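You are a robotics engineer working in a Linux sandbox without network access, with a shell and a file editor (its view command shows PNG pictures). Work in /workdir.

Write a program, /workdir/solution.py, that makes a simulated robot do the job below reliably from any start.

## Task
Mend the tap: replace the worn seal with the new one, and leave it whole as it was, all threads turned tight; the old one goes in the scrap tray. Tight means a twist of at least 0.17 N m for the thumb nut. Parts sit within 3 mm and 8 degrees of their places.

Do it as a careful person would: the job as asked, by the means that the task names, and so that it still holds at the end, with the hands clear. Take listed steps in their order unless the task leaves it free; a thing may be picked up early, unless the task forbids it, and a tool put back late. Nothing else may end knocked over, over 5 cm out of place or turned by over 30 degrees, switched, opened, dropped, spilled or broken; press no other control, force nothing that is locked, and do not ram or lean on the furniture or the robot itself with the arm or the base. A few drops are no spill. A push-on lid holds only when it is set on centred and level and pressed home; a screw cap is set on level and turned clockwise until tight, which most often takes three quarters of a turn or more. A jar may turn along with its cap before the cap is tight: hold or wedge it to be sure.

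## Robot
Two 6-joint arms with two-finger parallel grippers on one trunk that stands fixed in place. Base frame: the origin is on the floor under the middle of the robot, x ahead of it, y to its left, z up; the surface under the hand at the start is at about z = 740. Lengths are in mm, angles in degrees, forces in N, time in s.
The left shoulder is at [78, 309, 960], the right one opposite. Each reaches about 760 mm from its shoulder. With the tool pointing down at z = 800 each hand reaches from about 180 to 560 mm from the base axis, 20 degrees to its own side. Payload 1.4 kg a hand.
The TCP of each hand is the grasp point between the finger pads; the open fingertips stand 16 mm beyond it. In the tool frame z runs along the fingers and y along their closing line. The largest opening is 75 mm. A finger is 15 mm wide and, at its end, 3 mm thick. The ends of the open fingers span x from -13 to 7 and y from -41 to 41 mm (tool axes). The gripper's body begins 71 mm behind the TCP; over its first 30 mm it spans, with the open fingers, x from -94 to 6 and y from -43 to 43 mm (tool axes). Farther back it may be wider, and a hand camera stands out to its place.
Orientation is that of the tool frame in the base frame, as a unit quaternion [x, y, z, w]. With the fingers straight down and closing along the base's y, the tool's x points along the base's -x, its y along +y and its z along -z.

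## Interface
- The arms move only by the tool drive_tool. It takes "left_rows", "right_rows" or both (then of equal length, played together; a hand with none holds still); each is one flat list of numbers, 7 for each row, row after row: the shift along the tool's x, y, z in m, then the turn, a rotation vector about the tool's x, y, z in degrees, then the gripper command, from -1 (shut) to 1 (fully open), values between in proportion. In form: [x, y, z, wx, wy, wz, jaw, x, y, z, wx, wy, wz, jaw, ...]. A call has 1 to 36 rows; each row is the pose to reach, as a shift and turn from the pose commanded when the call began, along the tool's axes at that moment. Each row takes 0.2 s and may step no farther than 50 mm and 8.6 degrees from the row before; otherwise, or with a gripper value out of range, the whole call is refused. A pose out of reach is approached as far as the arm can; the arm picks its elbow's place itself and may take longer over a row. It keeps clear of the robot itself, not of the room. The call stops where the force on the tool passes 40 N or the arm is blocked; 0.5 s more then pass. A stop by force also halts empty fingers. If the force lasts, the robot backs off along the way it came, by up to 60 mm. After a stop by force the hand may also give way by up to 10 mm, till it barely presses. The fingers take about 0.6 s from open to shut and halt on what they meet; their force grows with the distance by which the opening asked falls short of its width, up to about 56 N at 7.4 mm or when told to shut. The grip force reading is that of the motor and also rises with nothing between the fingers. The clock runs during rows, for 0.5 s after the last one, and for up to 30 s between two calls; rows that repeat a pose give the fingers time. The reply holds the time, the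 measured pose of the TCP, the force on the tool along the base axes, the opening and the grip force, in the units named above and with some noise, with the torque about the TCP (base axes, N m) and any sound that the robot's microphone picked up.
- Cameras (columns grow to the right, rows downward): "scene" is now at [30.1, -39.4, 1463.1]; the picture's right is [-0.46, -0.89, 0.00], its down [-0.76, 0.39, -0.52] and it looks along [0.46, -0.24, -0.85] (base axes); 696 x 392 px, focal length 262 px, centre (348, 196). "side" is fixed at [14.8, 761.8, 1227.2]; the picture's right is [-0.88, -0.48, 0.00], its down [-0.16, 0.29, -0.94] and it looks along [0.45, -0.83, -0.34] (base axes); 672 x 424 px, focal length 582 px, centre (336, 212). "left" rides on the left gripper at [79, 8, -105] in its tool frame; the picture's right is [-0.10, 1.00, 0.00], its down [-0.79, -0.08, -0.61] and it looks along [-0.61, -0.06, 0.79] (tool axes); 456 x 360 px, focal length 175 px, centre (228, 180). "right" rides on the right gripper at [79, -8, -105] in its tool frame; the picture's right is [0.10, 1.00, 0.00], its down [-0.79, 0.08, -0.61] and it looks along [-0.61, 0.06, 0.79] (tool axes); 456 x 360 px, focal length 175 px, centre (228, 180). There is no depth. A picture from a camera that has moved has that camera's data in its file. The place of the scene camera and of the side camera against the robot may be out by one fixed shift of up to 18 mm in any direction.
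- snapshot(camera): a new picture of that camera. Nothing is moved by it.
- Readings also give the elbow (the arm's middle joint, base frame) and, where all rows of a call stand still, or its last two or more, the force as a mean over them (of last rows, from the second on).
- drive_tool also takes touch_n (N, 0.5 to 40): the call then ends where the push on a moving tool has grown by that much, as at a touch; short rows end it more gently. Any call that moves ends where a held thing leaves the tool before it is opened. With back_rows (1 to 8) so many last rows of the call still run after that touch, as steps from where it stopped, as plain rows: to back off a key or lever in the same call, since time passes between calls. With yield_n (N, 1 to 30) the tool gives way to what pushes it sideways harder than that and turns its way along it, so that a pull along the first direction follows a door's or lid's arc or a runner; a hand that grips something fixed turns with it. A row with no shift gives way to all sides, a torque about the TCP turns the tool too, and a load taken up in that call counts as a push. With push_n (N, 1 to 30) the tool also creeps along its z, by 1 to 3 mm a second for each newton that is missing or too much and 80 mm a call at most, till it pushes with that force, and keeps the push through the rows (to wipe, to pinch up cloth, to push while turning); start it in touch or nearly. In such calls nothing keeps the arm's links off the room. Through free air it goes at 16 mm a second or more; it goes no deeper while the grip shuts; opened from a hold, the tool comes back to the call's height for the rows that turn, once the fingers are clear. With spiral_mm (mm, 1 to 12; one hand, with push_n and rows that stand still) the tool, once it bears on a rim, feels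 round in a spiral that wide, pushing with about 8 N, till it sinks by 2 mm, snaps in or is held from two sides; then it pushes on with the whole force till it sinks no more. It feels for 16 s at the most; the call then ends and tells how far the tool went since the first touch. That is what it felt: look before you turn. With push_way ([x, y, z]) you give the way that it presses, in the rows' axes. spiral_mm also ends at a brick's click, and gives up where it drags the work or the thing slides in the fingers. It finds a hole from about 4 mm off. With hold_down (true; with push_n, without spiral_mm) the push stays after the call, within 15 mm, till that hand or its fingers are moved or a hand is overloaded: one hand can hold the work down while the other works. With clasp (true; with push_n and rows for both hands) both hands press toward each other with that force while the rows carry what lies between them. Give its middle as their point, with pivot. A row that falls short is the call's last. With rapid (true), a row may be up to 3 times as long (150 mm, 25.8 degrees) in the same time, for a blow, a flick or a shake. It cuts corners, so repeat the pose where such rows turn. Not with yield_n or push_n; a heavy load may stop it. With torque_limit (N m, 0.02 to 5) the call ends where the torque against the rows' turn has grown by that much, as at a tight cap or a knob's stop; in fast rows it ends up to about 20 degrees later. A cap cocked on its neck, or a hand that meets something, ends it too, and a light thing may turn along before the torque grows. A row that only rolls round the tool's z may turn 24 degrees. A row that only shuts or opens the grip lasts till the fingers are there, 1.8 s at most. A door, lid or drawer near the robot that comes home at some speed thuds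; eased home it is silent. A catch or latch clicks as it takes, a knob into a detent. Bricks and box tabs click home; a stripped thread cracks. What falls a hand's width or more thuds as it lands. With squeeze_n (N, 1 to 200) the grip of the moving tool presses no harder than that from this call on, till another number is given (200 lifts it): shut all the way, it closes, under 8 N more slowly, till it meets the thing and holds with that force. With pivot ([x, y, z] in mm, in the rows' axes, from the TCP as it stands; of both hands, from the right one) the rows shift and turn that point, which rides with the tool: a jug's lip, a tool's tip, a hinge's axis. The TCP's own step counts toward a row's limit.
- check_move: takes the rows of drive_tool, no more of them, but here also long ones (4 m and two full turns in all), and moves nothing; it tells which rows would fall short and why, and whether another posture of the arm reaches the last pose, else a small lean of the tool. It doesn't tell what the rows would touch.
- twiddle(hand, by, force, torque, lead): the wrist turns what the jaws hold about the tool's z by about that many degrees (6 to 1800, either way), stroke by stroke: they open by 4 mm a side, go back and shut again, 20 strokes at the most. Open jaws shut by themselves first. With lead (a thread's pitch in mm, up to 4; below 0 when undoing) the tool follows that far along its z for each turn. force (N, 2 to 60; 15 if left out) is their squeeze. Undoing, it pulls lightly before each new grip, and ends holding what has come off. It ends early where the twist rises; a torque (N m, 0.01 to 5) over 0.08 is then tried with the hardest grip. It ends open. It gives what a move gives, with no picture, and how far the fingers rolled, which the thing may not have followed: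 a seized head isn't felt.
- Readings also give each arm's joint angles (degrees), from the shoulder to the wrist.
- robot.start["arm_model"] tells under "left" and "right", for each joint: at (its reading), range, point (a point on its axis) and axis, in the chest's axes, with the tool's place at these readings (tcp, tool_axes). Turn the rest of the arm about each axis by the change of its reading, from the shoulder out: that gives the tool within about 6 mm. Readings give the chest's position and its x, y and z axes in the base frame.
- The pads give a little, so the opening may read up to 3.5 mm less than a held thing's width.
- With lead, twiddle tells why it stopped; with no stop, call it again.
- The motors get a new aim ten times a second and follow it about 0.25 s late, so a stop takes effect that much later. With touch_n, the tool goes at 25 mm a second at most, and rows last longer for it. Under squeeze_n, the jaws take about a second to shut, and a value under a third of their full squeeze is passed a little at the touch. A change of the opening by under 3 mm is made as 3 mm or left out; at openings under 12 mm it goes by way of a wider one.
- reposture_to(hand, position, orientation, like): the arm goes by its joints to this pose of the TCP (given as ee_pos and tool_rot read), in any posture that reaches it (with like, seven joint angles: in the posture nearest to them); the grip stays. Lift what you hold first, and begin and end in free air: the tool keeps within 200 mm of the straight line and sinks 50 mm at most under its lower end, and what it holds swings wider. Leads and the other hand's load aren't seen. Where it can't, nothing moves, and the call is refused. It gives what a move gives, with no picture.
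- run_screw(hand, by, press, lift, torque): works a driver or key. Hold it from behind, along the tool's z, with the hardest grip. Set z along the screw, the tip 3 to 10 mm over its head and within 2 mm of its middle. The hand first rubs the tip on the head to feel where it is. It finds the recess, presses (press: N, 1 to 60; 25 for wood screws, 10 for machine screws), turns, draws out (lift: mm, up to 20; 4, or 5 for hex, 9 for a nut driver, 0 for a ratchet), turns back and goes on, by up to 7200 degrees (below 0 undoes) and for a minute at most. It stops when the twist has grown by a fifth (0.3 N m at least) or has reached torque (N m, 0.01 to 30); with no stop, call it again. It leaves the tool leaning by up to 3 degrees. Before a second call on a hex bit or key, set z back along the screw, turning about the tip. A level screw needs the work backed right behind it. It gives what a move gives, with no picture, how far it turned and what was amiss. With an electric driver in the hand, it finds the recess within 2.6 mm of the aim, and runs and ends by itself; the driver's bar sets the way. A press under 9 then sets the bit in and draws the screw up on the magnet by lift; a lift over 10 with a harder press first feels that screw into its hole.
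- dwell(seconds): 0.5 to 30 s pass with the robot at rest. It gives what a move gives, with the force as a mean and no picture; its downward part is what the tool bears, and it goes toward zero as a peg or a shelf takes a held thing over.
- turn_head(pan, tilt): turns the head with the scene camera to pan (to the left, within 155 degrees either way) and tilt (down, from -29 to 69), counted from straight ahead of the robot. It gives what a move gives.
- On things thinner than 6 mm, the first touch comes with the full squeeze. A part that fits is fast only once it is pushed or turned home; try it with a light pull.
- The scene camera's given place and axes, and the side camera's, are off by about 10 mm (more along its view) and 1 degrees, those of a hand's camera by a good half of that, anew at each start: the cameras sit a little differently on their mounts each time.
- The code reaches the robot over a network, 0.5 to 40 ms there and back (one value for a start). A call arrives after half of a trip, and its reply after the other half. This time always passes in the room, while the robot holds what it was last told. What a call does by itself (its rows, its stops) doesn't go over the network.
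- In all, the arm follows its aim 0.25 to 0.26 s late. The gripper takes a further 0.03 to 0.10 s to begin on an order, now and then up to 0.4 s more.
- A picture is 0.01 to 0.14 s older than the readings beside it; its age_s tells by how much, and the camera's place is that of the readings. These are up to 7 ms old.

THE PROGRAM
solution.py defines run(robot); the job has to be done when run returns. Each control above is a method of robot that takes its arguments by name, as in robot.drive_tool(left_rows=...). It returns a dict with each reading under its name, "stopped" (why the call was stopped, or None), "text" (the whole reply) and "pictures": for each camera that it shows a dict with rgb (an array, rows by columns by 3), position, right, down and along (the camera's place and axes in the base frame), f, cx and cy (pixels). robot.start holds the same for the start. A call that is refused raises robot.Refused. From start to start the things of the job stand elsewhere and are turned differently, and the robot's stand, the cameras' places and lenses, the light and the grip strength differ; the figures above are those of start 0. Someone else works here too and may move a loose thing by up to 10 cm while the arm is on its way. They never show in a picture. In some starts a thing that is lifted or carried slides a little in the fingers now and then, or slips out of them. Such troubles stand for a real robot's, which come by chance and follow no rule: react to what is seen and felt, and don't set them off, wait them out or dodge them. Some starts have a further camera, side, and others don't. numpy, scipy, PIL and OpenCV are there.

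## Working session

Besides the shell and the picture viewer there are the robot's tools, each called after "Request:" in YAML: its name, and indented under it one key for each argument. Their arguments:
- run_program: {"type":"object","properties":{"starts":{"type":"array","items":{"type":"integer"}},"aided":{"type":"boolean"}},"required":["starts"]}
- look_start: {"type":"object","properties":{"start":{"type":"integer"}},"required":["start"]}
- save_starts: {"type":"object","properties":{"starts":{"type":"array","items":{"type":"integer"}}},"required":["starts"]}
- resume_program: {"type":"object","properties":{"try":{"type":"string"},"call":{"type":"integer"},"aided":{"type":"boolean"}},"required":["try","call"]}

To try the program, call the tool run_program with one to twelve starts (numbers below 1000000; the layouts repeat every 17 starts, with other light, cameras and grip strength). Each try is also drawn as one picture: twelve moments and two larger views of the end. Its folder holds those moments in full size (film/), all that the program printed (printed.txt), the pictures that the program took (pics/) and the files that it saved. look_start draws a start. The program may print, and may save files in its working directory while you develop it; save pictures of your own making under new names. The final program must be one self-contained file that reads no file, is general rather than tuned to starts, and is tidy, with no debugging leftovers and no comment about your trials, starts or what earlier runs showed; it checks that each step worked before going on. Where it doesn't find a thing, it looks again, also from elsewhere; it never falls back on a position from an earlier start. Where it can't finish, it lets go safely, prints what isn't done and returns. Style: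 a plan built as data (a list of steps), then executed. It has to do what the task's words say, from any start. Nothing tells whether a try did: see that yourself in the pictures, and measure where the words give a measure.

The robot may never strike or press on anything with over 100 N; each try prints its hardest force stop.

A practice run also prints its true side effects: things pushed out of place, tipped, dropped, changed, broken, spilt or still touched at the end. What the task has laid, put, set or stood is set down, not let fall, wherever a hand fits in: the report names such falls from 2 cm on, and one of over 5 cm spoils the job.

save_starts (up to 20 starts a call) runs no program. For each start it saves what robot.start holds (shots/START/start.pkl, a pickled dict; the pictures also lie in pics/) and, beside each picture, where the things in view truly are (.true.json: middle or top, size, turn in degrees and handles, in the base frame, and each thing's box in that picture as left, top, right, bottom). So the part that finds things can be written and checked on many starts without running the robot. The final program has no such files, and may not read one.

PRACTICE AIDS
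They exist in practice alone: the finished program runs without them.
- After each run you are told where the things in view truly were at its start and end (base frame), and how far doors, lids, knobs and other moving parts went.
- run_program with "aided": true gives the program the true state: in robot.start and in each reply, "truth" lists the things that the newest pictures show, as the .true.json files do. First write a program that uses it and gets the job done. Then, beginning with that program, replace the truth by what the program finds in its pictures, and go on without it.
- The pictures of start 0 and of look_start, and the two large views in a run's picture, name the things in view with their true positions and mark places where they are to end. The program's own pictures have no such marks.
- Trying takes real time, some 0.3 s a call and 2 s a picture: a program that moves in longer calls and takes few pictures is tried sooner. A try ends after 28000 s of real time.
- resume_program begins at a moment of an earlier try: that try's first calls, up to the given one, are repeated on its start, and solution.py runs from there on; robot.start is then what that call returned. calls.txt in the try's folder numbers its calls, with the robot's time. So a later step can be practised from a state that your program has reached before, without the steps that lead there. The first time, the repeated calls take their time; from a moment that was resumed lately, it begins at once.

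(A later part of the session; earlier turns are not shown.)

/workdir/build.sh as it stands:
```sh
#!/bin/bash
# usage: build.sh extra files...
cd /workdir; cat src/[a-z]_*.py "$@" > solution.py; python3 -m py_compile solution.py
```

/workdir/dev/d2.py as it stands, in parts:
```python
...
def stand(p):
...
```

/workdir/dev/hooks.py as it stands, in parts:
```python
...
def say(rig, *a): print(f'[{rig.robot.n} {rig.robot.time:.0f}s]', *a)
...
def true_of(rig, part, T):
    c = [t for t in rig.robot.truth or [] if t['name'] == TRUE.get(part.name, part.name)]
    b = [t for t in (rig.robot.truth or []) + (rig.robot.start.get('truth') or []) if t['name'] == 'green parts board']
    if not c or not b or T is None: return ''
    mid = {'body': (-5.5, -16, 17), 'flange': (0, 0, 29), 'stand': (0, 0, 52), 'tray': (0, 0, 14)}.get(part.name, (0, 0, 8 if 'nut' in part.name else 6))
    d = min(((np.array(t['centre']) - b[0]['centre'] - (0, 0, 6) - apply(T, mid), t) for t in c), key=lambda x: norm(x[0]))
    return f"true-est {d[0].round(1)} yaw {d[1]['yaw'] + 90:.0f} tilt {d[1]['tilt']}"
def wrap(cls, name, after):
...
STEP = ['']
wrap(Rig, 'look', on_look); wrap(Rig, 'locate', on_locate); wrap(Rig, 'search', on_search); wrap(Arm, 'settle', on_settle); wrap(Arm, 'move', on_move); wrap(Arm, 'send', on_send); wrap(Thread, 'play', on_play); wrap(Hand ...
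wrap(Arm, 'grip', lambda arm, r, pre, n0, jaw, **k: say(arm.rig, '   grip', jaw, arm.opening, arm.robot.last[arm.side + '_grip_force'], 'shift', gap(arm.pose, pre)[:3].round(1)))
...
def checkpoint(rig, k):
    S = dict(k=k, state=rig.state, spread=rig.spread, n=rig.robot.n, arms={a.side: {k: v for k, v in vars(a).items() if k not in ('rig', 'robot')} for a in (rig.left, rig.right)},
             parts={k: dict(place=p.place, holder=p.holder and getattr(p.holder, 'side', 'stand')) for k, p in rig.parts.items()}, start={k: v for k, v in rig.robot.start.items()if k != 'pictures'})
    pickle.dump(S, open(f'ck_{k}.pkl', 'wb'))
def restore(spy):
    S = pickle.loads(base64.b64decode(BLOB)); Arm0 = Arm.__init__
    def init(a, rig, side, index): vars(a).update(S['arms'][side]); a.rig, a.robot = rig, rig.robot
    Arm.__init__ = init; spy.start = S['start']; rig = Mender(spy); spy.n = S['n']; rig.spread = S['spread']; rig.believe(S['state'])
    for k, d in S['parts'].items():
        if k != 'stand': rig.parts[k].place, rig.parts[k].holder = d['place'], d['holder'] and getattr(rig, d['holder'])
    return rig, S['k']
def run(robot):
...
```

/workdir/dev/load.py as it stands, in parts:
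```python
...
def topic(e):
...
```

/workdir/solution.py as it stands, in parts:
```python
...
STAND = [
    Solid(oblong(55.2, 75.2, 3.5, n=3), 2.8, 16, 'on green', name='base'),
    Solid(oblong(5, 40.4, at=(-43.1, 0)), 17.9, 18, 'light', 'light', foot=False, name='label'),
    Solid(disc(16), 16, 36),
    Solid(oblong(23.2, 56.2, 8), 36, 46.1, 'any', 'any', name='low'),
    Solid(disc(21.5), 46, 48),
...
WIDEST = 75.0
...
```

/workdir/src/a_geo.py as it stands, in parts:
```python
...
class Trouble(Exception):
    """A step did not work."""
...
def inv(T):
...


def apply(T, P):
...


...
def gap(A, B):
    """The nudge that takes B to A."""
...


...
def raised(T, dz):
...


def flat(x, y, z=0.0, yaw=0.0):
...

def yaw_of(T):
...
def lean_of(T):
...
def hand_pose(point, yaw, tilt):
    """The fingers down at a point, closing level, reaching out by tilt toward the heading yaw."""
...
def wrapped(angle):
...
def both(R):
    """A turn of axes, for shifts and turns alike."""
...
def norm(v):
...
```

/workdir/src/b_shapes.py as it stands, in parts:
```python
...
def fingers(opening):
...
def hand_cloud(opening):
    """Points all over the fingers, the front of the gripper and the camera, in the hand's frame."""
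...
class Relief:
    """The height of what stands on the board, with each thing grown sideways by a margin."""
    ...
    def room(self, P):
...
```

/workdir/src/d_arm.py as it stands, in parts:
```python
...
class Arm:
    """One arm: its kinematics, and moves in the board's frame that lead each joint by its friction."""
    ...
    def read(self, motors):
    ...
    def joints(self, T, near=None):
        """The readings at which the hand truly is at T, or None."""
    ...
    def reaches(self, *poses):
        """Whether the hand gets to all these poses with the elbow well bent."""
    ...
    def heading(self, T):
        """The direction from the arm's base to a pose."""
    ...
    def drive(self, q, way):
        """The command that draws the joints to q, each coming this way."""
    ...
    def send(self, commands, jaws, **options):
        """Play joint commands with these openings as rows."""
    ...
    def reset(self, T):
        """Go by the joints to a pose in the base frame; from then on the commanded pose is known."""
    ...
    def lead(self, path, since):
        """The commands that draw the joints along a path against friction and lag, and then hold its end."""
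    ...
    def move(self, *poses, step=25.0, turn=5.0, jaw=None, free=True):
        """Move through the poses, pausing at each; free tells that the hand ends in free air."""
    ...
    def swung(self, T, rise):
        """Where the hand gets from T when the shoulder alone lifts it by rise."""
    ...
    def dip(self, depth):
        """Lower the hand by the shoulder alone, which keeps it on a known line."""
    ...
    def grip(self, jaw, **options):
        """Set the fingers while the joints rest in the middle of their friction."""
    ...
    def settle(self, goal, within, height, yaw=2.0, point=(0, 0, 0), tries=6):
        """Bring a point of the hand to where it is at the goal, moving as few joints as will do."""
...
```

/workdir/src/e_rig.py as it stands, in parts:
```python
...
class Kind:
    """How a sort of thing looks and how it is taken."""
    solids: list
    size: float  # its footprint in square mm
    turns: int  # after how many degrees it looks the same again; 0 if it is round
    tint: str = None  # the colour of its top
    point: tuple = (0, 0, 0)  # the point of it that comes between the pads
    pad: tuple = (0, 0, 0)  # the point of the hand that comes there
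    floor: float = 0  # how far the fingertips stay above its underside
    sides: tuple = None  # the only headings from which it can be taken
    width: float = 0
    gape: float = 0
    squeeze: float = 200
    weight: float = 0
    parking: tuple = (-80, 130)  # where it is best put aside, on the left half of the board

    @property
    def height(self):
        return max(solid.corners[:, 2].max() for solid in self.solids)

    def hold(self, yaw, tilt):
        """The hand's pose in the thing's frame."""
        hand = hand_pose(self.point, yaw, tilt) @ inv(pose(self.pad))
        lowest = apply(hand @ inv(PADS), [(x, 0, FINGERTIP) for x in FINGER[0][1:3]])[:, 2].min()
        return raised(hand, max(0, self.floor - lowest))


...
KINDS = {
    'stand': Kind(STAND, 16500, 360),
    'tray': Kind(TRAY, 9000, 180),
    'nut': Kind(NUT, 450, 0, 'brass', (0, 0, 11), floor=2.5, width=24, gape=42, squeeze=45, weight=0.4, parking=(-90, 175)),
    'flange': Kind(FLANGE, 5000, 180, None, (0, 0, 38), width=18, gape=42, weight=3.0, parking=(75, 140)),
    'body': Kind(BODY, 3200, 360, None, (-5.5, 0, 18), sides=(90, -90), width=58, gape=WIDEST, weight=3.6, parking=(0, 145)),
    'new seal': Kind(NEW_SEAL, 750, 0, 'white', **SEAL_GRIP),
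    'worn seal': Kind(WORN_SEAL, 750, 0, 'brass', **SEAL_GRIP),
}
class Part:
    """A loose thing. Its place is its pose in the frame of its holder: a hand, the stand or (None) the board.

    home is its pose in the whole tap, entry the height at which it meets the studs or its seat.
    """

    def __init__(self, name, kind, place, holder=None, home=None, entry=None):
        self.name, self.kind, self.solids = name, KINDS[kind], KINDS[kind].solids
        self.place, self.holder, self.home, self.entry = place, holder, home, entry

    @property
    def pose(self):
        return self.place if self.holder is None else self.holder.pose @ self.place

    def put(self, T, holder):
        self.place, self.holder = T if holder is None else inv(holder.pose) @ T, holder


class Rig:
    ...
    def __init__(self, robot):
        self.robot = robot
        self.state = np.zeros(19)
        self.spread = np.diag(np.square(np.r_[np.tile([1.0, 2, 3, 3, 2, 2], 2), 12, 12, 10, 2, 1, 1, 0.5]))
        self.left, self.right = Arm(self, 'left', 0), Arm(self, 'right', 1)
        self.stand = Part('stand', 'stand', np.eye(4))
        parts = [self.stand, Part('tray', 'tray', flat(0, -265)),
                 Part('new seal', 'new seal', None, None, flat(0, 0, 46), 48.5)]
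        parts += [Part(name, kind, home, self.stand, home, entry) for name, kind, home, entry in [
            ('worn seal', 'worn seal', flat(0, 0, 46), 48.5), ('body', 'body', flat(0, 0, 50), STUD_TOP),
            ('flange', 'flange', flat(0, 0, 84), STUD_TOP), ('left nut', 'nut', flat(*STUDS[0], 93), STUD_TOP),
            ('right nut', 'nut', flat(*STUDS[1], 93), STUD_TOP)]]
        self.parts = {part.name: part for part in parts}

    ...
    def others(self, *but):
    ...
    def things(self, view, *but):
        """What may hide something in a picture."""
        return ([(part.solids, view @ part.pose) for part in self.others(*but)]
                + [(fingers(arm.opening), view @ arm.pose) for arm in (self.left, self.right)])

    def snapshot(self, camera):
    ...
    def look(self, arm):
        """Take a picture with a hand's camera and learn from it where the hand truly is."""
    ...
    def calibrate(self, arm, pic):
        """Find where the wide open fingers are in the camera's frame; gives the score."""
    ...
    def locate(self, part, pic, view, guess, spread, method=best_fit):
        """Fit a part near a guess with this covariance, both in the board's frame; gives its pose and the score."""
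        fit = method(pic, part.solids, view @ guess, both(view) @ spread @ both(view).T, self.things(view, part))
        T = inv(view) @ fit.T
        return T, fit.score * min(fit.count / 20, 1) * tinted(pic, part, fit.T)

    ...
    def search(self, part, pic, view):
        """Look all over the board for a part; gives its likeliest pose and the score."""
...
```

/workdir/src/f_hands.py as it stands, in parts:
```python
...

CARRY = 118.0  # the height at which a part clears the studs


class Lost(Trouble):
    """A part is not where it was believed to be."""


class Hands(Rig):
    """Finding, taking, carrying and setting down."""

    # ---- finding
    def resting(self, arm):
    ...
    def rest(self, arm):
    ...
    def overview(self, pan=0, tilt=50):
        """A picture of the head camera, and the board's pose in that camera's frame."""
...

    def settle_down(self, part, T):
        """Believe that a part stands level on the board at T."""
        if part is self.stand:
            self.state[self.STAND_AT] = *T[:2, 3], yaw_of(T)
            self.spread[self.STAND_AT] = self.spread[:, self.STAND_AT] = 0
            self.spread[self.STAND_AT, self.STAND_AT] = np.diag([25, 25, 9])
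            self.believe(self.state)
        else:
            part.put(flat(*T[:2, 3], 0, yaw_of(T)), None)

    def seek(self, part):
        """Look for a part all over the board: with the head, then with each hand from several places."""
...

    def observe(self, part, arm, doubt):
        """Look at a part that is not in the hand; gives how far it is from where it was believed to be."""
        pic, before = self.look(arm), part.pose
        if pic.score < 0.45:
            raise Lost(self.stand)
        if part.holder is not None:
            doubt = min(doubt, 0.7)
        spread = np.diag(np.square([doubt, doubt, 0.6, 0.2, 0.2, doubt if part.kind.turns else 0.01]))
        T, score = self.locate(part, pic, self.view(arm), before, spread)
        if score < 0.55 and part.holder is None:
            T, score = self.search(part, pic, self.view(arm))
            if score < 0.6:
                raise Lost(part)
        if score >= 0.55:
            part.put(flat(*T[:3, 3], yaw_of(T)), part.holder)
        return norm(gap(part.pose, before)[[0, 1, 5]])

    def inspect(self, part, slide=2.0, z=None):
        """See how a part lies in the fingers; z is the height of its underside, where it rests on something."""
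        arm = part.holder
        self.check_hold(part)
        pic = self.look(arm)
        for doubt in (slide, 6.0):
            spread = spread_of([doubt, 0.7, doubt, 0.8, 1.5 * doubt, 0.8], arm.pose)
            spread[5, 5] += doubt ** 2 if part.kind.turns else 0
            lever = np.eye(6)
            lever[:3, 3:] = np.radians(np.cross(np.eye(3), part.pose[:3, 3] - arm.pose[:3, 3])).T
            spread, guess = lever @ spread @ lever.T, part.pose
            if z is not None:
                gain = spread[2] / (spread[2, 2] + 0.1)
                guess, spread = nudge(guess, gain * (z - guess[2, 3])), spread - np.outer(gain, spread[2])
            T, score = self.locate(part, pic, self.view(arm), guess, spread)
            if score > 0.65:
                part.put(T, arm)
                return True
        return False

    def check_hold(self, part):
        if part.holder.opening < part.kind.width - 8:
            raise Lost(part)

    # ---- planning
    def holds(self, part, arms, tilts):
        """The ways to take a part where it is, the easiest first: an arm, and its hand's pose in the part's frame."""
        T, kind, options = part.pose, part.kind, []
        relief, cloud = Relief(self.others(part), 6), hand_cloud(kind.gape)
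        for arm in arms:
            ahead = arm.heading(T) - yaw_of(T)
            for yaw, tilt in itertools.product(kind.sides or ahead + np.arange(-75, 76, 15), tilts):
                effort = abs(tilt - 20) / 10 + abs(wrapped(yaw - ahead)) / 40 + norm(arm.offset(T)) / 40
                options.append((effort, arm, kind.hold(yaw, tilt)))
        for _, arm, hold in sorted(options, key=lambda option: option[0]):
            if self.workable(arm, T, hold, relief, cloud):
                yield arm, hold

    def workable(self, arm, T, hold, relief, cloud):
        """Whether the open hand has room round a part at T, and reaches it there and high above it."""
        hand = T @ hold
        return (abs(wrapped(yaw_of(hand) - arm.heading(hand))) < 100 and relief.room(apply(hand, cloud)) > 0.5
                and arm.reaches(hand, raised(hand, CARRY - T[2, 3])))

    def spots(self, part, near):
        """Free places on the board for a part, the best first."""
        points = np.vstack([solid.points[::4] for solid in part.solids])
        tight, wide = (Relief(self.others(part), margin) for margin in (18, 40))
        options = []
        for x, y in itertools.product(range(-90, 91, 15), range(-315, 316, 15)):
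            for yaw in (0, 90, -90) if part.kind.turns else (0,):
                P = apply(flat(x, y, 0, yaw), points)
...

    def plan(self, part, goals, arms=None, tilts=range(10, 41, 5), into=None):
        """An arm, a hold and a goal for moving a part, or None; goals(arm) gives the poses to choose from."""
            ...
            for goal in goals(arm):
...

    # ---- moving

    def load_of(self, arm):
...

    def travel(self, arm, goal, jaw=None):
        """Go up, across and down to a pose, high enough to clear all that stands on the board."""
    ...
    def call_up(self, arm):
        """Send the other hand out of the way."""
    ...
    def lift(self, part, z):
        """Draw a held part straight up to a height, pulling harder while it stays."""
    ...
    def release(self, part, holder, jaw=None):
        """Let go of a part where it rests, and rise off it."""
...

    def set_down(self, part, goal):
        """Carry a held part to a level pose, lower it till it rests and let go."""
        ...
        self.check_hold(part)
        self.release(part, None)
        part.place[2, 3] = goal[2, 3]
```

```bash
cd /workdir; cp -r src src_019; python3 - <<'EOF'
import re
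def sub(path, a, b, n=1):
    s = open(path).read(); assert s.count(a) >= 1, (path, a); open(path, 'w').write(s.replace(a, b) if n == 0 else s.replace(a, b, n))

# ---- rig
p = 'src/e_rig.py'
sub(p, """        parts = [self.stand, Part('tray', 'tray', flat(0, -265)),
                 Part('new seal', 'new seal', None, None, flat(0, 0, 46), 48.5)]
""", """        self.tray = Part('tray', 'tray', None)
        parts = [self.stand, self.tray, Part('new seal', 'new seal', None, None, flat(0, 0, 46), 48.5)]
""")
sub(p, """        fit = method(pic, part.solids, view @ guess, both(view) @ spread @ both(view).T, self.things(view, part))
""", """        others = self.things(view, part, self.tray if part.holder is self.tray else None)
        fit = method(pic, part.solids, view @ guess, both(view) @ spread @ both(view).T, others)
""")
sub(p, "holder: a hand, the stand or (None) the board.", "holder: a hand, a part or (None) the board.")

# ---- hands
p = 'src/f_hands.py'
sub(p, """        pic = self.look(arm)
        for doubt in (slide, 6.0):
""", """        pic, fits = self.look(arm), []
        for doubt, cost in (slide, 0), (6.0, 0.05):
""")
sub(p, """            if score > 0.65:
                part.put(T, arm)
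                return True
        return False

    def check_hold(self, part):
        if part.holder.opening < part.kind.width - 8:
            raise Lost(part)
""", """            fits.append((score - cost, T))
            if score > 0.85:
                break
        score, T = max(fits, key=lambda fit: fit[0])
        if score > 0.55:
            part.put(T, arm)

    def check_hold(self, part):
        if not part.gripped:
            raise Lost(part)
""")
sub('src/e_rig.py', """    def put(self, T, holder):""", """    @property
    def gripped(self):
        return isinstance(self.holder, Arm) and self.holder.opening > self.kind.width - 8

    def put(self, T, holder):""")
s = open(p).read()
a, b = s.index("    def workable(self"), s.index("    def spots(self")
s = s[:a] + '''    def workable(self, arm, T, hold, relief, cloud, swing=100):
        """Whether the open hand has room round a part at T, and reaches it there and high above it."""
        hand = T @ hold
        return (abs(wrapped(yaw_of(hand) - arm.heading(hand))) < swing and relief.room(apply(hand, cloud)) > 0.5
                and arm.reaches(hand, raised(hand, CARRY - T[2, 3])))

''' + s[b:]
a, b = s.index("    def plan(self"), s.index("    # ---- moving")
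s = s[:a] + '''    def fitting(self, part, arm, hold, goals, relief, swing=100, yaws=None):
        """The first of the goals at which a part in this hold can be put; a round part is turned to suit the hand."""
        cloud = hand_cloud(part.kind.gape)
        for goal in goals:
            turns = np.array(yaws or arm.heading(goal) + SWINGS) - yaw_of(goal @ hold)
            for turn in [0] if part.kind.turns else turns:
                if self.workable(arm, goal @ flat(0, 0, 0, turn), hold, relief, cloud, swing):
                    return goal @ flat(0, 0, 0, turn)
        return None

    def plan(self, part, goals, tilts=range(10, 41, 5), yaws=None, into=None):
        """An arm, a hold and a goal for moving a part, or None; goals holds the poses to choose from for each arm."""
        relief = Relief(self.others(part, into), 6)
        holds = list(itertools.islice(self.holds(part, goals, tilts), 40))
        for swing, (arm, hold) in itertools.product((65, 100), holds):
            goal = self.fitting(part, arm, hold, goals[arm], relief, swing, yaws)
            if goal is not None:
                return arm, hold, goal
        return None

''' + s[b:]
s = s.replace("CARRY = 118.0  # the height at which a part clears the studs\n", "CARRY = 118.0  # the height at which a part clears the studs\nSWINGS = np.array([0, 15, -15, 30, -30, 45, -45, 60, -60, 75, -75])\n")
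s = s.replace("ahead + np.arange(-75, 76, 15)", "ahead + SWINGS")
s = s.replace("def set_down(self, part, goal):", "def set_down(self, part, goal, holder=None):")
s = s.replace("""        self.release(part, None)
        part.place[2, 3] = goal[2, 3]
""", """        self.release(part, holder)
        part.place[2, 3] = goal[2, 3]
        self.observe(part, arm, 4)
""")
s = s.replace("""        if part.holder is not None:
            doubt = min(doubt, 0.7)""", """        if part.holder is self.stand:
            doubt = min(doubt, 0.7)""")
s = s.replace("""        if score < 0.55 and part.holder is None:
            T, score = self.search(part, pic, self.view(arm))
            if score < 0.6:
                raise Lost(part)
        if score >= 0.55:
            part.put(flat(*T[:3, 3], yaw_of(T)), part.holder)
""", """        if score >= 0.55:
            part.put(flat(*T[:3, 3], yaw_of(T)), part.holder)
        elif part.holder is not self.stand:
            T, score = self.search(part, pic, self.view(arm))
            if score < 0.6:
                raise Lost(part)
            self.settle_down(part, T)
""")
open(p, 'w').write(s)
EOF
cat > src/g_job.py <<'EOF'
# ---------------------------------------------------------------- the job

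BENCH = 752.0  # about the height of the board's top, which is then measured
TRAY_FLOOR = 4.0
PITCH = 1.0
THREAD_START = 99.2  # the height at which a nut begins to grip its thread
NUT_GAPE = 34.0
TWIST = 0.33  # N m; the 0.17 that is asked, and room for the joints' friction in the reading


class Thread:
    """Turning a nut on its stud, a quarter turn at a stroke, with the hand of that side."""

    def __init__(self, rig, nut):
        self.rig, self.nut = rig, nut
        self.arm = rig.left if nut.home[1, 3] > 0 else rig.right
        self.low, self.high = (-75, 15) if self.arm is rig.left else (-15, 75)
        self.yaw = self.tilt = self.hold = None
        self.bend = np.zeros(6)  # how the joints' reading errors change for each degree of a stroke
        self.idle = []  # the twist read while the nut runs freely

    @property
    def height(self):
        return self.nut.place[2, 3]

    def choose_tilt(self):
        """Lean the hand as little as its reach allows."""
        for self.tilt in range(20, 46, 2):
            self.hold = self.nut.kind.hold(0, self.tilt)
            if self.arm.reaches(*(self.hand(yaw, z) for yaw in np.linspace(self.low, self.high, 3) for z in (93, 125))):
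                return
        raise Trouble(f'the {self.nut.name} is out of reach')

    def hand(self, yaw, z=None):
        """The hand's pose on the nut, when that is at height z."""
        return self.rig.stand.pose @ flat(*self.nut.home[:2, 3], self.height if z is None else z, yaw) @ self.hold

    def measure(self, doubt=0.7):
        """Look where the hand is, and how high the nut is on its stud."""
        rig, nut = self.rig, self.nut
        for doubt in (doubt, 2.5):
            pic = rig.look(self.arm)
            if pic.score < 0.45:
                raise Lost(rig.stand)
            spread = np.diag(np.square([0.3, 0.3, doubt, 0.1, 0.1, 0.01]))
            T, score = rig.locate(nut, pic, rig.view(self.arm), nut.pose, spread)
            if score > 0.5:
                nut.place = flat(*nut.home[:2, 3], T[2, 3])
                return
        raise Lost(nut)

    def centre(self, yaw):
        """Turn the open fingers to a yaw and bring them evenly round the nut."""
        if yaw != self.yaw:
            self.play([(NUT_GAPE, yaw)])
        self.measure()
        self.arm.settle(self.hand(yaw), 1.5, 1.5, 4)

    def approach(self, first, last):
        """Bring the open fingers round the nut, and learn the arm's errors along a stroke."""
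        self.choose_tilt()
        self.yaw = last
        self.rig.call_up(self.arm)
        self.rig.travel(self.arm, raised(self.hand(last), 28), NUT_GAPE)
        self.measure(2.0)
        self.arm.settle(raised(self.hand(last), 22), 2.0, 4)
        self.arm.move(self.hand(last), step=6, free=False)
        self.centre(last)
        error = self.arm.error.copy()
        self.centre(first)
        self.bend = (self.arm.error - error) / (first - last)

    def play(self, legs, press=0.0, pace=11.3, **options):
        """Play legs of (opening, yaw) in one call: the fingers are set, then the hand turns to that yaw.

        Shut fingers aim lower by press.
        """
        arm, since, start, commands, jaws = self.arm, self.arm.q, self.yaw, [], []
        for jaw, end in legs:
            path = [since]
            for yaw in np.linspace(self.yaw, end, int(abs(end - self.yaw) / pace) + 2)[1:]:
                q = arm.joints(raised(self.hand(yaw), -press * (jaw == 0)), path[-1])
                if q is None:
                    raise Trouble(f'the {self.nut.name} is out of reach')
                path.append(q - self.bend * (yaw - start))
            leg = [commands[-1] if commands else arm.drive(since, 0)] + arm.lead(path[1:], since)
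            commands, jaws, since, self.yaw = commands + leg, jaws + [jaw] * len(leg), path[-1], end
        arm.send(commands + commands[-1:], jaws + jaws[-1:], rapid=True, **options)
        self.rig.state[arm.errors] += self.bend * (self.yaw - start)

    def stroke(self, first, last, squeeze):
        """Turn the nut, taking a new grip unless the hand is at the first yaw."""
        self.play([(NUT_GAPE, first)] * int(self.yaw != first) + [(0, last)], press=1.0, squeeze_n=squeeze)
        if self.arm.opening < self.nut.kind.width - 6:
            raise Lost(self.nut)
        self.nut.place[2, 3] = np.clip(self.height + PITCH * (last - first) / 360, self.nut.home[2, 3], THREAD_START)

    def pull(self):
        """Pull lightly at the nut; gives whether it came off."""
        arm, before = self.arm, self.arm.pose
        for arm.load in (0.4, 2.5, 5.0):
            arm.move(raised(before, 14), step=5, free=False)
            if gap(arm.pose, before)[2] > 8:
                self.nut.put(arm.pose @ inv(before) @ self.nut.pose, arm)
                arm.load = self.nut.kind.weight
                return True
        arm.load = 0.0
        arm.move(raised(before, -1), step=5, free=False)
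        return False

    def undo(self):
        """Turn the nut off; it ends in the fingers."""
        self.approach(self.low, self.high)
        for count in range(1, 45):
            self.stroke(self.low, self.high, 200)
            lifted = gap(self.arm.pose, self.hand(self.high))[2] > 3.5
            if (lifted or self.height > THREAD_START - 0.1) and self.pull():
                return
            if count % 7 == 0:
                self.centre(self.low)
        raise Trouble(f'the {self.nut.name} does not come off')

    def start(self):
        """Give a held nut, which has just been set on its stud, its first turn."""
        nut, arm = self.nut, self.arm
        hold = inv(nut.place)
        self.hold, self.yaw = flat(0, 0, 0, -yaw_of(hold)) @ hold, self.high
        arm.load = 0.0
        nut.place, nut.holder = flat(*nut.home[:2, 3], THREAD_START), self.rig.stand
        self.stroke(self.high, self.low, nut.kind.squeeze)
        self.hold = nut.kind.hold(0, self.tilt)
        self.centre(self.high)

    def run_down(self):
        """Run the nut down with a light grip, which slips once it is seated."""
        for count in range(1, 50):
            self.stroke(self.high, self.low, 25)
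            self.idle.append(self.arm.torque[2])
            if count % 7 == 0 or self.height < self.nut.home[2, 3] + 0.1:
                self.centre(self.high)
                if self.height < self.nut.home[2, 3] + 0.5 or self.idle[-1] > np.median(self.idle) + 0.15:
                    return
        raise Trouble(f'the {self.nut.name} does not run down')

    def tighten(self):
        """Turn the nut with the hardest grip, a little at a time, till the twist is there."""
        for _ in range(10):
            for yaw in np.arange(self.high - 7.5, self.low - 1, -7.5):
                self.play([(0, yaw)], press=1.0, squeeze_n=200)
                if self.arm.torque[2] > np.median(self.idle) + TWIST:
                    return
            self.centre(self.high)
        raise Trouble(f'the {self.nut.name} does not get tight')

    def leave(self):
        """Let go, check that the nut is down on the flange, and rise off it."""
        self.arm.grip(NUT_GAPE)
        self.measure()
        self.arm.move(raised(self.arm.pose, 35), step=8)
        if self.height > self.nut.home[2, 3] + 2:
            raise Trouble(f'the {self.nut.name} is not down on the flange')


class Mender(Hands):
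    """The steps of the job. Each may be begun again after trouble, and goes on from what is known by then."""

    def __init__(self, robot):
        super().__init__(robot)
        self.threads = {part: Thread(self, part) for part in self.parts.values() if part.kind is KINDS['nut']}

    def survey(self, _):
        for arm in self.arms:
            arm.reset(self.resting(arm))
        pic, view = self.overview()
        board = pic.read @ view
        self.state[self.BOARD_AT] = *board[:3, 3], yaw_of(board)
        loose = self.tray, self.parts['new seal']
        for part in loose:
            T, score = self.search(part, pic, view)
            if score > 0.65:
                self.settle_down(part, T)
        for arm in (self.right, self.left):
            self.call_up(arm)
            for place in (-100, arm.sign * 190, 100), (-75, arm.sign * 160, 50):
                arm.move(hand_pose(place, 0, 10), step=30, turn=8)
                self.calibrate(arm, self.snapshot(arm.side))
                self.look(arm)
        for part in loose:
            if part.place is None:
                self.seek(part)

    def parking(self, part):
        x, y = part.kind.parking
        return {arm: self.spots(part, (x, y * arm.sign))[:25] for arm in self.arms}

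    def put_aside(self, part):
        """Set a held part on a free place of the board."""
        arm = part.holder
        goal = self.fitting(part, arm, inv(part.place), self.parking(part)[arm], Relief(self.others(part), 6))
        if goal is None:
            raise Trouble(f'there is no room for the {part.name}')
        self.set_down(part, goal)

    def fetch(self, part, goals, **options):
        """Take a part in such a way that it can be put at one of the goals; gives that goal, or None."""
        for _ in range(4):
            plan = self.plan(part, goals(), **options)
            if plan is None:
                return None
            if self.take(part, *plan[:2]):
                return plan[2]
        raise Lost(part)

    def bring(self, part, goals, **options):
        """Fetch a part for its goal; where no hand can do that, it is first put where one can."""
        goal = self.fetch(part, goals, **options)
        if goal is None:
            place, holder, stops = part.place, part.holder, []
            for spot in self.spots(part, (-80, -self.board[1, 3]))[:60:3]:
                part.put(spot, None)
                stops += [spot] * (len(stops) < 5 and self.plan(part, goals(), **options) is not None)
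            part.place, part.holder = place, holder
            stop = self.fetch(part, lambda: dict.fromkeys(self.arms, stops))
            if stop is not None:
                self.set_down(part, stop)
                goal = self.fetch(part, goals, **options)
        if goal is None:
            raise Trouble(f'the {part.name} is out of reach')
        return goal

    def insert(self, part, goal, sink):
        """Set a held part on the studs or in its seat; goal is its pose there, in the stand's frame."""
        arm = part.holder

        def hand(z, shift=(0, 0)):
            return self.stand.pose @ flat(*(goal[:2, 3] + shift), z, yaw_of(goal)) @ inv(part.place)

        self.inspect(part)
        self.travel(arm, hand(part.entry + 14))
        for attempt in range(10):
            shift = 0.4 * attempt ** 0.7 * np.array([np.cos(2.4 * attempt), np.sin(2.4 * attempt)])
            for _ in range(4):
                self.inspect(part, 1.0)
                before = arm.pose
                aimed = arm.settle(arm.swung(hand(part.entry, shift), 4), 0.5, 1.5, 0.5 if part.kind.turns else 3, part.place[:3, 3])
                if aimed and norm(gap(arm.pose, before)[:3]) < 3:
                    break
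            arm.dip(part.pose[2, 3] - part.entry + 7)
            self.inspect(part, 1.0)
            if part.pose[2, 3] < part.entry - sink:
                return hand
            self.inspect(part, 1.0, part.entry)
            arm.move(arm.swung(arm.pose, 6), step=4, free=False)
        raise Trouble(f'the {part.name} does not go on')

    def seated(self, part):
        return part.holder is self.stand and part.place[2, 3] < part.home[2, 3] + 1.5

    # ---- the steps

    def unscrew(self, nut):
        if nut.holder is self.stand:
            self.threads[nut].undo()
            self.put_aside(nut)

    def take_off(self, part):
        if part.holder is self.stand:
            goal = self.fetch(part, lambda: self.parking(part))
            if goal is None:
                raise Trouble(f'there is no room for the {part.name}')
            self.set_down(part, goal)

    def scrap(self, part):
        if part.holder is not self.tray:
            goal = self.bring(part, lambda: dict.fromkeys(self.arms, [raised(self.tray.pose, TRAY_FLOOR)]),
                              tilts=range(10, 31, 5), into=self.tray)
            arm, goal = part.holder, inv(self.tray.pose) @ goal
            self.travel(arm, raised(self.tray.pose @ goal, 45) @ inv(part.place))
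            self.observe(self.tray, arm, 5)
            self.set_down(part, self.tray.pose @ goal, self.tray)

    def mount(self, part):
        if self.seated(part):
            return
        homes = [part.home @ flat(0, 0, 0, yaw) for yaw in range(0, 360, part.kind.turns or 360)]
        goal = self.bring(part, lambda: dict.fromkeys(self.arms, [self.stand.pose @ home for home in homes]), into=self.stand)
        arm = part.holder
        hand = self.insert(part, inv(self.stand.pose) @ goal, min(2.5, 0.5 * (part.entry - part.home[2, 3])))
        arm.move(hand(part.home[2, 3] + 2), step=3, free=False)
        for arm.load in (-1.0, -5.0, -12.0, -20.0, -27.0):
            arm.move(hand(part.home[2, 3] - 2), step=2, free=False)
            self.inspect(part, 1.0)
            if part.pose[2, 3] < part.home[2, 3] + 1.0:
                break
        self.release(part, self.stand)
        self.observe(part, arm, 1)
        if not self.seated(part):
            raise Trouble(f'the {part.name} does not go home')

    def screw(self, nut):
        thread = self.threads[nut]
        if nut.holder is self.stand:
            thread.approach(thread.high, thread.low)
        else:
            thread.choose_tilt()
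            goal = self.bring(nut, lambda: {thread.arm: [self.stand.pose @ nut.home]}, tilts=[thread.tilt],
                              yaws=[yaw_of(self.stand.pose) + thread.high], into=self.stand)
            self.insert(nut, inv(self.stand.pose) @ goal, 2.5)
            thread.start()
        thread.run_down()
        thread.tighten()
        thread.leave()

    def stand_clear(self, _):
        for arm in self.arms:
            self.rest(arm)


PLAN = [
    ('survey', None),
    ('unscrew', 'left nut'),
    ('unscrew', 'right nut'),
    ('take_off', 'flange'),
    ('take_off', 'body'),
    ('scrap', 'worn seal'),
    ('mount', 'new seal'),
    ('mount', 'body'),
    ('mount', 'flange'),
    ('screw', 'left nut'),
    ('screw', 'right nut'),
    ('stand_clear', None),
]


def run(robot):
    mender = Mender(robot)
    for action, name in PLAN:
        getattr(mender, action)(mender.parts.get(name))


EOF
python3 - <<'EOF'
def sub(path, a, b, n=1):
    s = open(path).read(); assert s.count(a) >= 1, (path, a); open(path, 'w').write(s.replace(a, b) if n == 0 else s.replace(a, b, n))
sub('/workdir/src/e_rig.py', "self.left, self.right = Arm(self, 'left', 0), Arm(self, 'right', 1)", "self.arms = self.left, self.right = Arm(self, 'left', 0), Arm(self, 'right', 1)")
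sub('/workdir/src/e_rig.py', "for arm in (self.left, self.right)", "for arm in self.arms", 0)
sub('/workdir/src/f_hands.py', "for arm in (self.left, self.right)", "for arm in self.arms", 0)
p = '/workdir/dev/hooks.py'
sub(p, "parts={k: dict(place=p.place, holder=p.holder and getattr(p.holder, 'side', 'stand')) for k, p in rig.parts.items()},", "threads={p.name: {k: v for k, v in vars(t).items() if k not in ('rig', 'nut', 'arm')} for p, t in rig.threads.items()},\n             parts={k: dict(place=p.place, holder=p.holder and (getattr(p.holder, 'side', None) or p.holder.name)) for k, p in rig.parts.items()},")
sub(p, "    return rig, S['k']", "    for p, t in rig.threads.items(): vars(t).update(S['threads'][p.name])\n    return rig, S['k']")
EOF
cat > dev/t10.py <<'EOF'
from load import *
import time, json
class R:
    def __init__(s, start): s.start = start
for k in map(int, sys.argv[1:]):
    st = pickle.load(open(f'/workdir/shots/{k}/start.pkl', 'rb')); m = Mender(R(st)); tr = {}
    for f in glob.glob(f'/workdir/shots/{k}/pics/*.true.json'):
        j = json.load(open(f)); j = j['things'] if isinstance(j, dict) and 'things' in j else j
        for t in j: tr[t['name']] = t
    c = np.array(tr['green parts board']['centre']); print(k, c[:2])
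    m.state[12:16] = c[0], c[1], 752, 0; m.tray.place = flat(0, -265)
    m.parts['new seal'].put(flat(*(np.array(tr['new seal']['centre']) - c)[:2]), None)
    t0 = time.time(); out = []
    def take(part, arm, hold):
        out.append(f"{part.name} {arm.side[0]} y{yaw_of(part.pose @ hold) - arm.heading(part.pose):.0f} t{180 - lean_of(hold):.0f}"); part.holder, part.place = arm, inv(hold); return True
    def put(part, goal, holder=None):
        arm = part.holder; out[-1] += f" -> {goal[:2, 3].round().astype(int)}/{yaw_of(goal):.0f} y{wrapped(yaw_of(goal @ inv(part.place)) - arm.heading(goal)):.0f} {time.time() - t0:.0f}s"; part.put(goal, holder)
    m.take, m.set_down = take, put
    for n in ('left nut', 'right nut'):
        p = m.parts[n]; th = m.threads[p]; th.choose_tilt(); take(p, th.arm, p.kind.hold(th.high, th.tilt) if 0 else (setattr(p, 'place', p.home) or p.kind.hold(th.high, th.tilt))); m.put_aside(p)
    for n in ('flange', 'body'): m.take_off(m.parts[n])
    p = m.parts['worn seal']; put(p, m.bring(p, lambda: dict.fromkeys(m.arms, [raised(m.tray.pose, 4)]), tilts=range(10, 31, 5), into=m.tray), m.tray)
    for n in ('new seal', 'body', 'flange'):
        p = m.parts[n]; homes = [p.home @ flat(0, 0, 0, yaw) for yaw in range(0, 360, p.kind.turns or 360)]
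        put(p, m.bring(p, lambda: dict.fromkeys(m.arms, [m.stand.pose @ h for h in homes]), into=m.stand), m.stand)
    for n in ('left nut', 'right nut'):
        p = m.parts[n]; th = m.threads[p]
        put(p, m.bring(p, lambda: {th.arm: [m.stand.pose @ p.home]}, tilts=[th.tilt], yaws=[th.high], into=m.stand), m.stand)
    print('   ' + '\n   '.join(out))
EOF
cd dev; (timeout 500 python3 t10.py 0 1 3 7 > /tmp/a.txt 2>&1 &  timeout 500 python3 t10.py 8 9 11 16 > /tmp/b.txt 2>&1; wait); cat /tmp/a.txt /tmp/b.txt
```

```text
0 [472. -50.]
Traceback (most recent call last):
  File "/workdir/dev/t10.py", line 28, in <module>
    put(p, m.bring(p, lambda: {th.arm: [m.stand.pose @ p.home]}, tilts=[th.tilt], yaws=[th.high], into=m.stand), m.stand)
           ~~~~~~~^^^^^^^^^^^^^^^^^^^^^^^^^^^^^^^^^^^^^^^^^^^^^^^^^^^^^^^^^^^^^^^^^^^^^^^^^^^^^^^^^^^^^^^^^^^^^
  File "<string>", line 1359, in bring
load.Trouble: the left nut is out of reach
8 [522.  50.]
Traceback (most recent call last):
  File "/workdir/dev/t10.py", line 28, in <module>
    put(p, m.bring(p, lambda: {th.arm: [m.stand.pose @ p.home]}, tilts=[th.tilt], yaws=[th.high], into=m.stand), m.stand)
           ~~~~~~~^^^^^^^^^^^^^^^^^^^^^^^^^^^^^^^^^^^^^^^^^^^^^^^^^^^^^^^^^^^^^^^^^^^^^^^^^^^^^^^^^^^^^^^^^^^^^
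  File "<string>", line 1359, in bring
load.Trouble: the left nut is out of reach
```

```bash
cd /workdir; python3 - <<'EOF'
def sub(path, a, b, n=1):
    s = open(path).read(); assert s.count(a) >= 1, (path, a); open(path, 'w').write(s.replace(a, b) if n == 0 else s.replace(a, b, n))
p = 'src/f_hands.py'
sub(p, "yaws=None, into=None):", "yaws=None, ignore=None):"); sub(p, "self.others(part, into)", "self.others(part, ignore)")
p = 'src/g_job.py'
sub(p, "into=self.tray", "ignore=self.tray"); sub(p, "for home in homes]), into=self.stand)", "for home in homes]))"); sub(p, "thread.high], into=self.stand)", "thread.high], ignore=self.parts['flange'])")
p = 'dev/t10.py'
sub(p, "into=m.tray", "ignore=m.tray"); sub(p, "for h in homes]), into=m.stand)", "for h in homes]))"); sub(p, "yaws=[th.high], into=m.stand", "yaws=[th.high], ignore=m.parts['flange']")
EOF
cd dev; (timeout 500 python3 t10.py 0 1 3 7 > /tmp/a.txt 2>&1 &  timeout 500 python3 t10.py 8 9 11 16 > /tmp/b.txt 2>&1; wait); cat /tmp/a.txt /tmp/b.txt
```

```text
0 [472. -50.]
   left nut l y51 t20 -> [-45 195]/-38 y0 0s
   right nut r y49 t20 -> [ -90 -180]/-63 y0 0s
   flange r y15 t20 -> [  45 -150]/-90 y-56 1s
   body r y59 t35 -> [ 30 120]/-90 y-40 2s
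   worn seal r y15 t20 -> [   0 -265]/-48 y0 2s
   new seal l y0 t20 -> [0 0]/-24 y-15 3s
   body r y-40 t35 -> [0 0]/-0 y59 3s
   flange r y-15 t20 -> [0 0]/-0 y56 3s
   left nut l y0 t20 -> [ 0 46]/-0 y51 3s
   right nut r y0 t20 -> [  0 -46]/-0 y49 3s
1 [472. 100.]
   left nut l y35 t20 -> [-90 120]/-29 y0 0s
   right nut r y34 t32 -> [ -90 -180]/-41 y0 0s
   flange l y0 t20 -> [ 75 165]/-0 y-22 1s
   body l y-64 t20 -> [-45 270]/90 y-11 1s
   worn seal r y30 t30 -> [   0 -265]/-56 y0 3s
   new seal l y0 t20 -> [0 0]/-55 y-30 4s
   body l y-11 t20 -> [0 0]/-0 y-64 4s
   flange l y0 t20 -> [0 0]/-0 y22 4s
   left nut l y0 t20 -> [ 0 46]/-0 y35 4s
   right nut r y0 t32 -> [  0 -46]/-0 y34 4s
3 [472.  50.]
   left nut l y41 t20 -> [-90 180]/-27 y0 0s
   right nut r y39 t20 -> [ -90 -180]/-47 y0 0s
   flange l y0 t20 -> [  0 180]/-0 y-22 1s
   body l y-59 t20 -> [ 15 300]/90 y-7 1s
   worn seal r y15 t20 -> [   0 -265]/-44 y0 3s
   new seal l y-0 t20 -> [0 0]/-42 y-15 3s
   body l y-7 t20 -> [0 0]/-0 y-59 3s
   flange l y0 t20 -> [0 0]/-0 y22 3s
   left nut l y-0 t20 -> [ 0 46]/-0 y41 3s
   right nut r y0 t20 -> [  0 -46]/-0 y39 3s
7 [422.   0.]
   left nut l y50 t20 -> [-90 180]/-39 y0 0s
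   right nut r y40 t20 -> [ -90 -180]/-51 y0 0s
   flange r y15 t20 -> [  45 -150]/-90 y-56 1s
   body l y-50 t20 -> [ 15 150]/90 y22 1s
   worn seal r y15 t20 -> [   0 -265]/-49 y0 1s
   new seal l y-30 t20 -> [0 0]/-12 y-15 2s
   body l y22 t20 -> [0 0]/-0 y-50 2s
   flange r y-15 t20 -> [0 0]/-0 y56 2s
   left nut l y-0 t20 -> [ 0 46]/-0 y50 2s
   right nut r y0 t20 -> [  0 -46]/0 y40 2s
8 [522.  50.]
   left nut l y39 t20 -> [-45 135]/-30 y0 0s
   right nut r y42 t32 -> [ -90 -180]/-50 y0 0s
   flange l y0 t20 -> [ 60 165]/-0 y-19 1s
   body l y-62 t25 -> [-15 285]/90 y-4 2s
   worn seal l y-30 t20 -> [ -90 -105]/15 y0 5s
   worn seal r y0 t20 -> [   0 -265]/-8 y0 5s
   new seal l y0 t20 -> [0 0]/-48 y-30 5s
   body l y-4 t25 -> [0 0]/-0 y-62 5s
   flange l y0 t20 -> [0 0]/-0 y19 6s
   left nut l y-0 t20 -> [ 0 46]/-0 y39 6s
   right nut r y0 t32 -> [  0 -46]/-0 y42 6s
9 [522. 100.]
   left nut l y33 t20 -> [-90 180]/-18 y0 0s
   right nut r y38 t44 -> [ -90 -180]/-44 y0 0s
   flange l y0 t20 -> [-30 165]/-0 y-19 1s
   body l y-67 t20 -> [-30 300]/90 y-13 1s
   worn seal l y-30 t20 -> [ -90 -105]/14 y0 6s
   worn seal r y0 t20 -> [   0 -265]/-8 y0 6s
   new seal l y0 t20 -> [0 0]/-56 y-30 7s
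   body l y-13 t20 -> [0 0]/-0 y-67 7s
   flange l y0 t20 -> [0 0]/-0 y19 7s
   left nut l y-0 t20 -> [ 0 46]/-0 y33 7s
   right nut r y0 t44 -> [  0 -46]/-0 y38 7s
11 [422.  50.]
   left nut l y44 t20 -> [-90 180]/-29 y0 0s
   right nut r y35 t20 -> [ -90 -180]/-43 y0 0s
   flange l y0 t20 -> [ 75 165]/-0 y-24 1s
   body l y-55 t20 -> [-45 270]/90 y-4 1s
   worn seal r y0 t20 -> [   0 -265]/-31 y0 2s
   new seal l y0 t20 -> [0 0]/-35 y-15 2s
   body l y-4 t20 -> [0 0]/-0 y-55 2s
   flange l y0 t20 -> [0 0]/-0 y24 2s
   left nut l y0 t20 -> [ 0 46]/-0 y44 2s
   right nut r y0 t20 -> [  0 -46]/-0 y35 2s
16 [422. 100.]
   left nut l y38 t20 -> [-90 180]/-19 y0 0s
   right nut r y31 t20 -> [ -90 -180]/-36 y0 0s
   flange l y0 t20 -> [-30 165]/-0 y-23 1s
   body l y-61 t20 -> [ 15 285]/90 y-13 1s
   worn seal l y-45 t30 -> [   0 -265]/22 y0 3s
   new seal l y0 t20 -> [0 0]/-43 y-15 3s
   body l y-13 t20 -> [0 0]/-0 y-61 3s
   flange l y0 t20 -> [0 0]/-0 y23 3s
   left nut l y0 t20 -> [ 0 46]/-0 y38 3s
   right nut r y-0 t20 -> [  0 -46]/-0 y31 3s
```

```bash
cd /workdir/dev; cat > t11.py <<'EOF'
from load import *
import time
class R:
    def __init__(s, start): s.start = start
for f in sorted(glob.glob('/workdir/runs/01[6-9]*/log.pkl') + glob.glob('/workdir/runs/02*/log.pkl')):
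    k = int(f.split('start')[1].split('/')[0]); log = pickle.load(open(f, 'rb'))
    if not log or log[0]['side'] != 'scene': continue
    m = Mender(R(pickle.load(open(f'/workdir/shots/{k % 17}/start.pkl', 'rb')))); e = log[0]; pic, view = topic(e), e['view']
    b = pic.read @ view; m.state[12:16] = *b[:3, 3], yaw_of(b)
    for a in m.arms: a.q = a.joints(inv(m.board) @ m.resting(a))
    t0 = time.time(); out = []
    for n in ('stand', 'tray', 'new seal'):
        T, sc = m.search(m.parts[n], pic, view); out.append((n, T is not None and np.r_[T[:2, 3], yaw_of(T)].round(1).tolist(), round(float(sc), 2)))
        if sc > 0.6: m.settle_down(m.parts[n], T)
    print(f.split('/')[3], out, round(time.time() - t0))
EOF
python3 t11.py
```

```text
016_start0 [('stand', [-3.0, 0.1, -0.1], 0.83), ('tray', [-3.0, -266.6, 179.1], 0.87), ('new seal', [-116.0, 170.9, 0.0], 0.84)] 4
016_start1 [('stand', [-0.9, 0.7, -179.9], 0.8), ('tray', [-3.4, -266.0, 177.7], 0.68), ('new seal', [-98.4, 198.4, -0.0], 0.79)] 4
016_start9 [('stand', [-1.9, 0.7, 0.1], 0.91), ('tray', [-3.1, -265.8, -0.5], 0.91), ('new seal', [41.9, 226.8, 0.0], 0.91)] 3
017_start2 [('stand', [-1.3, -0.6, -0.1], 0.88), ('tray', [-2.3, -266.6, 179.4], 0.85), ('new seal', [36.0, 235.0, 0.0], 0.79)] 3
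017_start3 [('stand', [-2.7, 0.6, 0.2], 0.85), ('tray', [-2.3, -265.9, 2.7], 0.63), ('new seal', [69.9, 211.8, 0.0], 0.84)] 4
018_start10 [('stand', [-1.6, 0.4, -0.0], 0.88), ('tray', [-2.0, -266.7, 0.4], 0.86), ('new seal', [-76.9, 224.3, 0.0], 0.79)] 4
018_start2 [('stand', [-1.9, -0.9, -0.1], 0.87), ('tray', [-1.6, -267.2, 179.5], 0.81), ('new seal', [36.8, 234.9, 0.0], 0.79)] 4
018_start3 [('stand', [-2.3, 0.3, 0.2], 0.85), ('tray', [-2.6, -266.9, 1.1], 0.69), ('new seal', [70.1, 211.7, 0.0], 0.78)] 4
018_start4 [('stand', [-1.8, 1.2, 0.1], 0.88), ('tray', [-2.1, -267.2, -0.6], 0.66), ('new seal', [22.5, 194.1, 0.0], 0.81)] 3
018_start5 [('stand', [-2.0, 1.2, 0.3], 0.92), ('tray', [-2.1, -265.3, 177.2], 0.66), ('new seal', [-67.0, 247.7, 0.0], 0.79)] 4
018_start7 [('stand', [-1.6, 0.1, 0.0], 0.89), ('tray', [-1.4, -266.3, 179.9], 0.82), ('new seal', [18.1, 215.4, 0.0], 0.82)] 4
019_start3 [('stand', [-2.7, 0.6, 0.2], 0.86), ('tray', [-2.3, -265.9, 2.6], 0.62), ('new seal', [69.9, 211.8, 0.0], 0.84)] 3
019_start9 [('stand', [-1.9, 0.3, 0.4], 0.87), ('tray', [-2.4, -265.1, -1.5], 0.8), ('new seal', [42.0, 226.8, 0.0], 0.9)] 4
```

```bash
cd /workdir; python3 - <<'EOF'
def sub(path, a, b, n=1):
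    s = open(path).read(); assert s.count(a) >= 1, (path, a); open(path, 'w').write(s.replace(a, b) if n == 0 else s.replace(a, b, n))
sub('src/e_rig.py', "Kind(STAND, 16500, 360)", "Kind(STAND, 16500, 180)")
p = 'src/f_hands.py'
s = open(p).read()
a, b = s.index("    def settle_down(self"), s.index("    def observe(self")
s = s[:a] + '''    def find(self, part, pic, view):
        """Look in a picture for a part that stands on the board; gives whether it is there."""
        T, score = self.search(part, pic, view)
        if score < 0.58:
            return False
        yaw = wrapped(2 * yaw_of(T)) / 2 if part.kind.turns == 180 else yaw_of(T)
        part.put(flat(*T[:2, 3], 0, yaw), None)
        if part is self.stand:
            self.state[self.STAND_AT] = *T[:2, 3], yaw
            self.spread[self.STAND_AT] = self.spread[:, self.STAND_AT] = 0
            self.spread[self.STAND_AT, self.STAND_AT] = np.diag([4, 2, 1])
        return True

    def find_fallen(self, part, pic, view):
        """Look whether a part has fallen into its place in the tap, or into the tray."""
        if part.home is None:
            return False
        for holder, place, doubt in (self.stand, part.home, (0.5, 0.5, 4)), (self.tray, flat(0, 0, TRAY_FLOOR), (12, 15, 1)):
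            part.holder, part.place = holder, place
            T, score = self.locate(part, pic, view, part.pose, np.diag(np.square([*doubt, 0.2, 0.2, 0.2])))
            if score > 0.75:
                part.put(flat(*T[:3, 3], yaw_of(T)), holder)
                return True
        part.holder = part.place = None
        return False

    def seek(self, part):
        """Look for a part everywhere: with the head, then with each hand from several places."""
        for arm in self.arms:
            self.rest(arm)
        if self.find(part, *self.overview()):
            return
        for arm in self.arms:
            for x, y, yaw in ((-60, 110, -30), (-70, 190, 0), (-70, 270, 0), (-90, 40, 0)):
                hand = hand_pose((x, arm.sign * y, 170), arm.sign * yaw, 15)
                if arm.reaches(hand) and self.load_of(arm) is None:
                    self.travel(arm, hand, WIDEST)
                    pic = self.look(arm)
                    if self.find(part, pic, self.view(arm)) or self.find_fallen(part, pic, self.view(arm)):
                        return
            self.rest(arm)
        raise Trouble(f'the {part.name} is nowhere to be seen')

''' + s[b:]
s = s.replace("""        elif part.holder is not self.stand:
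            T, score = self.search(part, pic, self.view(arm))
            if score < 0.6:
                raise Lost(part)
            self.settle_down(part, T)
""", """        elif part.holder is not self.stand and not self.find(part, pic, self.view(arm)):
            raise Lost(part)
""")
s = s.replace('''    """A part is not where it was believed to be."""
''', '''    """A part is not where it was believed to be."""

    def __init__(self, part):
        super().__init__(f'the {part.name} is not where it was')
        self.part = part
''')
s += '''    def withdraw(self, arm):
        """Raise a hand clear of the work, with the part that it holds if that is free."""
        part = self.load_of(arm)
        if part is not None and part.gripped:
            try:
                return self.lift(part, max(CARRY, part.pose[2, 3]))
            except Lost:
                pass
            except Trouble:
                self.release(part, self.stand)
        arm.load = 0.0
        arm.grip(np.clip(arm.opening + 10 * (arm.jaw == 0), NUT_GAPE, WIDEST))
        if arm.pose[2, 3] < 150:
            arm.move(raised(arm.pose, 160 - arm.pose[2, 3]), step=10)

'''
open(p, 'w').write(s)
p = 'src/g_job.py'
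sub(p, """        loose = self.tray, self.parts['new seal']
        for part in loose:
            T, score = self.search(part, pic, view)
            if score > 0.65:
                self.settle_down(part, T)
""", """        if not self.find(self.stand, pic, view):
            raise Trouble('the tap is not in sight')
        unseen = [part for part in (self.tray, self.parts['new seal']) if not self.find(part, pic, view)]
""")
sub(p, """        for part in loose:
            if part.place is None:
                self.seek(part)
""", """        for part in unseen:
            self.seek(part)
""")
sub(p, """    def stand_clear(self, _):
        for arm in self.arms:
            self.rest(arm)
""", """    def stand_clear(self, _):
        for arm in self.arms:
            self.rest(arm)

    # ---- trouble

    def recover(self, trouble):
        \"\"\"Get both hands clear and empty, and find again what has been lost.\"\"\"
        missing = {trouble.part} if isinstance(trouble, Lost) else set()
        for arm in self.arms:
            self.withdraw(arm)
            part = self.load_of(arm)
            if part is not None and not part.gripped:
                part.holder = part.place = None
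        for part in self.parts.values():
            if part in missing or part.place is None:
                self.seek(part)
        for part in filter(None, map(self.load_of, self.arms)):
            self.put_aside(part)

    def attempt(self, action, name):
        \"\"\"Do a step of the plan, beginning it again after trouble.\"\"\"
        trouble = None
        for _ in range(5):
            try:
                if trouble:
                    self.recover(trouble)
                return getattr(self, action)(self.parts.get(name))
            except (Trouble, self.robot.Refused) as caught:
                trouble = caught
                print(f'{action} {name}: {trouble}')
        raise trouble
""")
sub(p, """    for action, name in PLAN:
        getattr(mender, action)(mender.parts.get(name))
""", """    for action, name in PLAN:
        mender.attempt(action, name)
""")
sub('dev/hooks.py', "wrap(Hands, 'plan', on_plan)", "wrap(Hands, 'plan', on_plan); wrap(Mender, 'recover', lambda rig, r, pre, n0, t: say(rig, 'RECOVERED', t))")
EOF
sed -i 's/if sc > 0.6: m.settle_down(m.parts\[n\], T)/m.find(m.parts[n], pic, view)/' dev/t11.py
./build.sh dev/hooks.py; python3 -m pyflakes solution.py 2>/dev/null | head
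```

```text
(no output)
```

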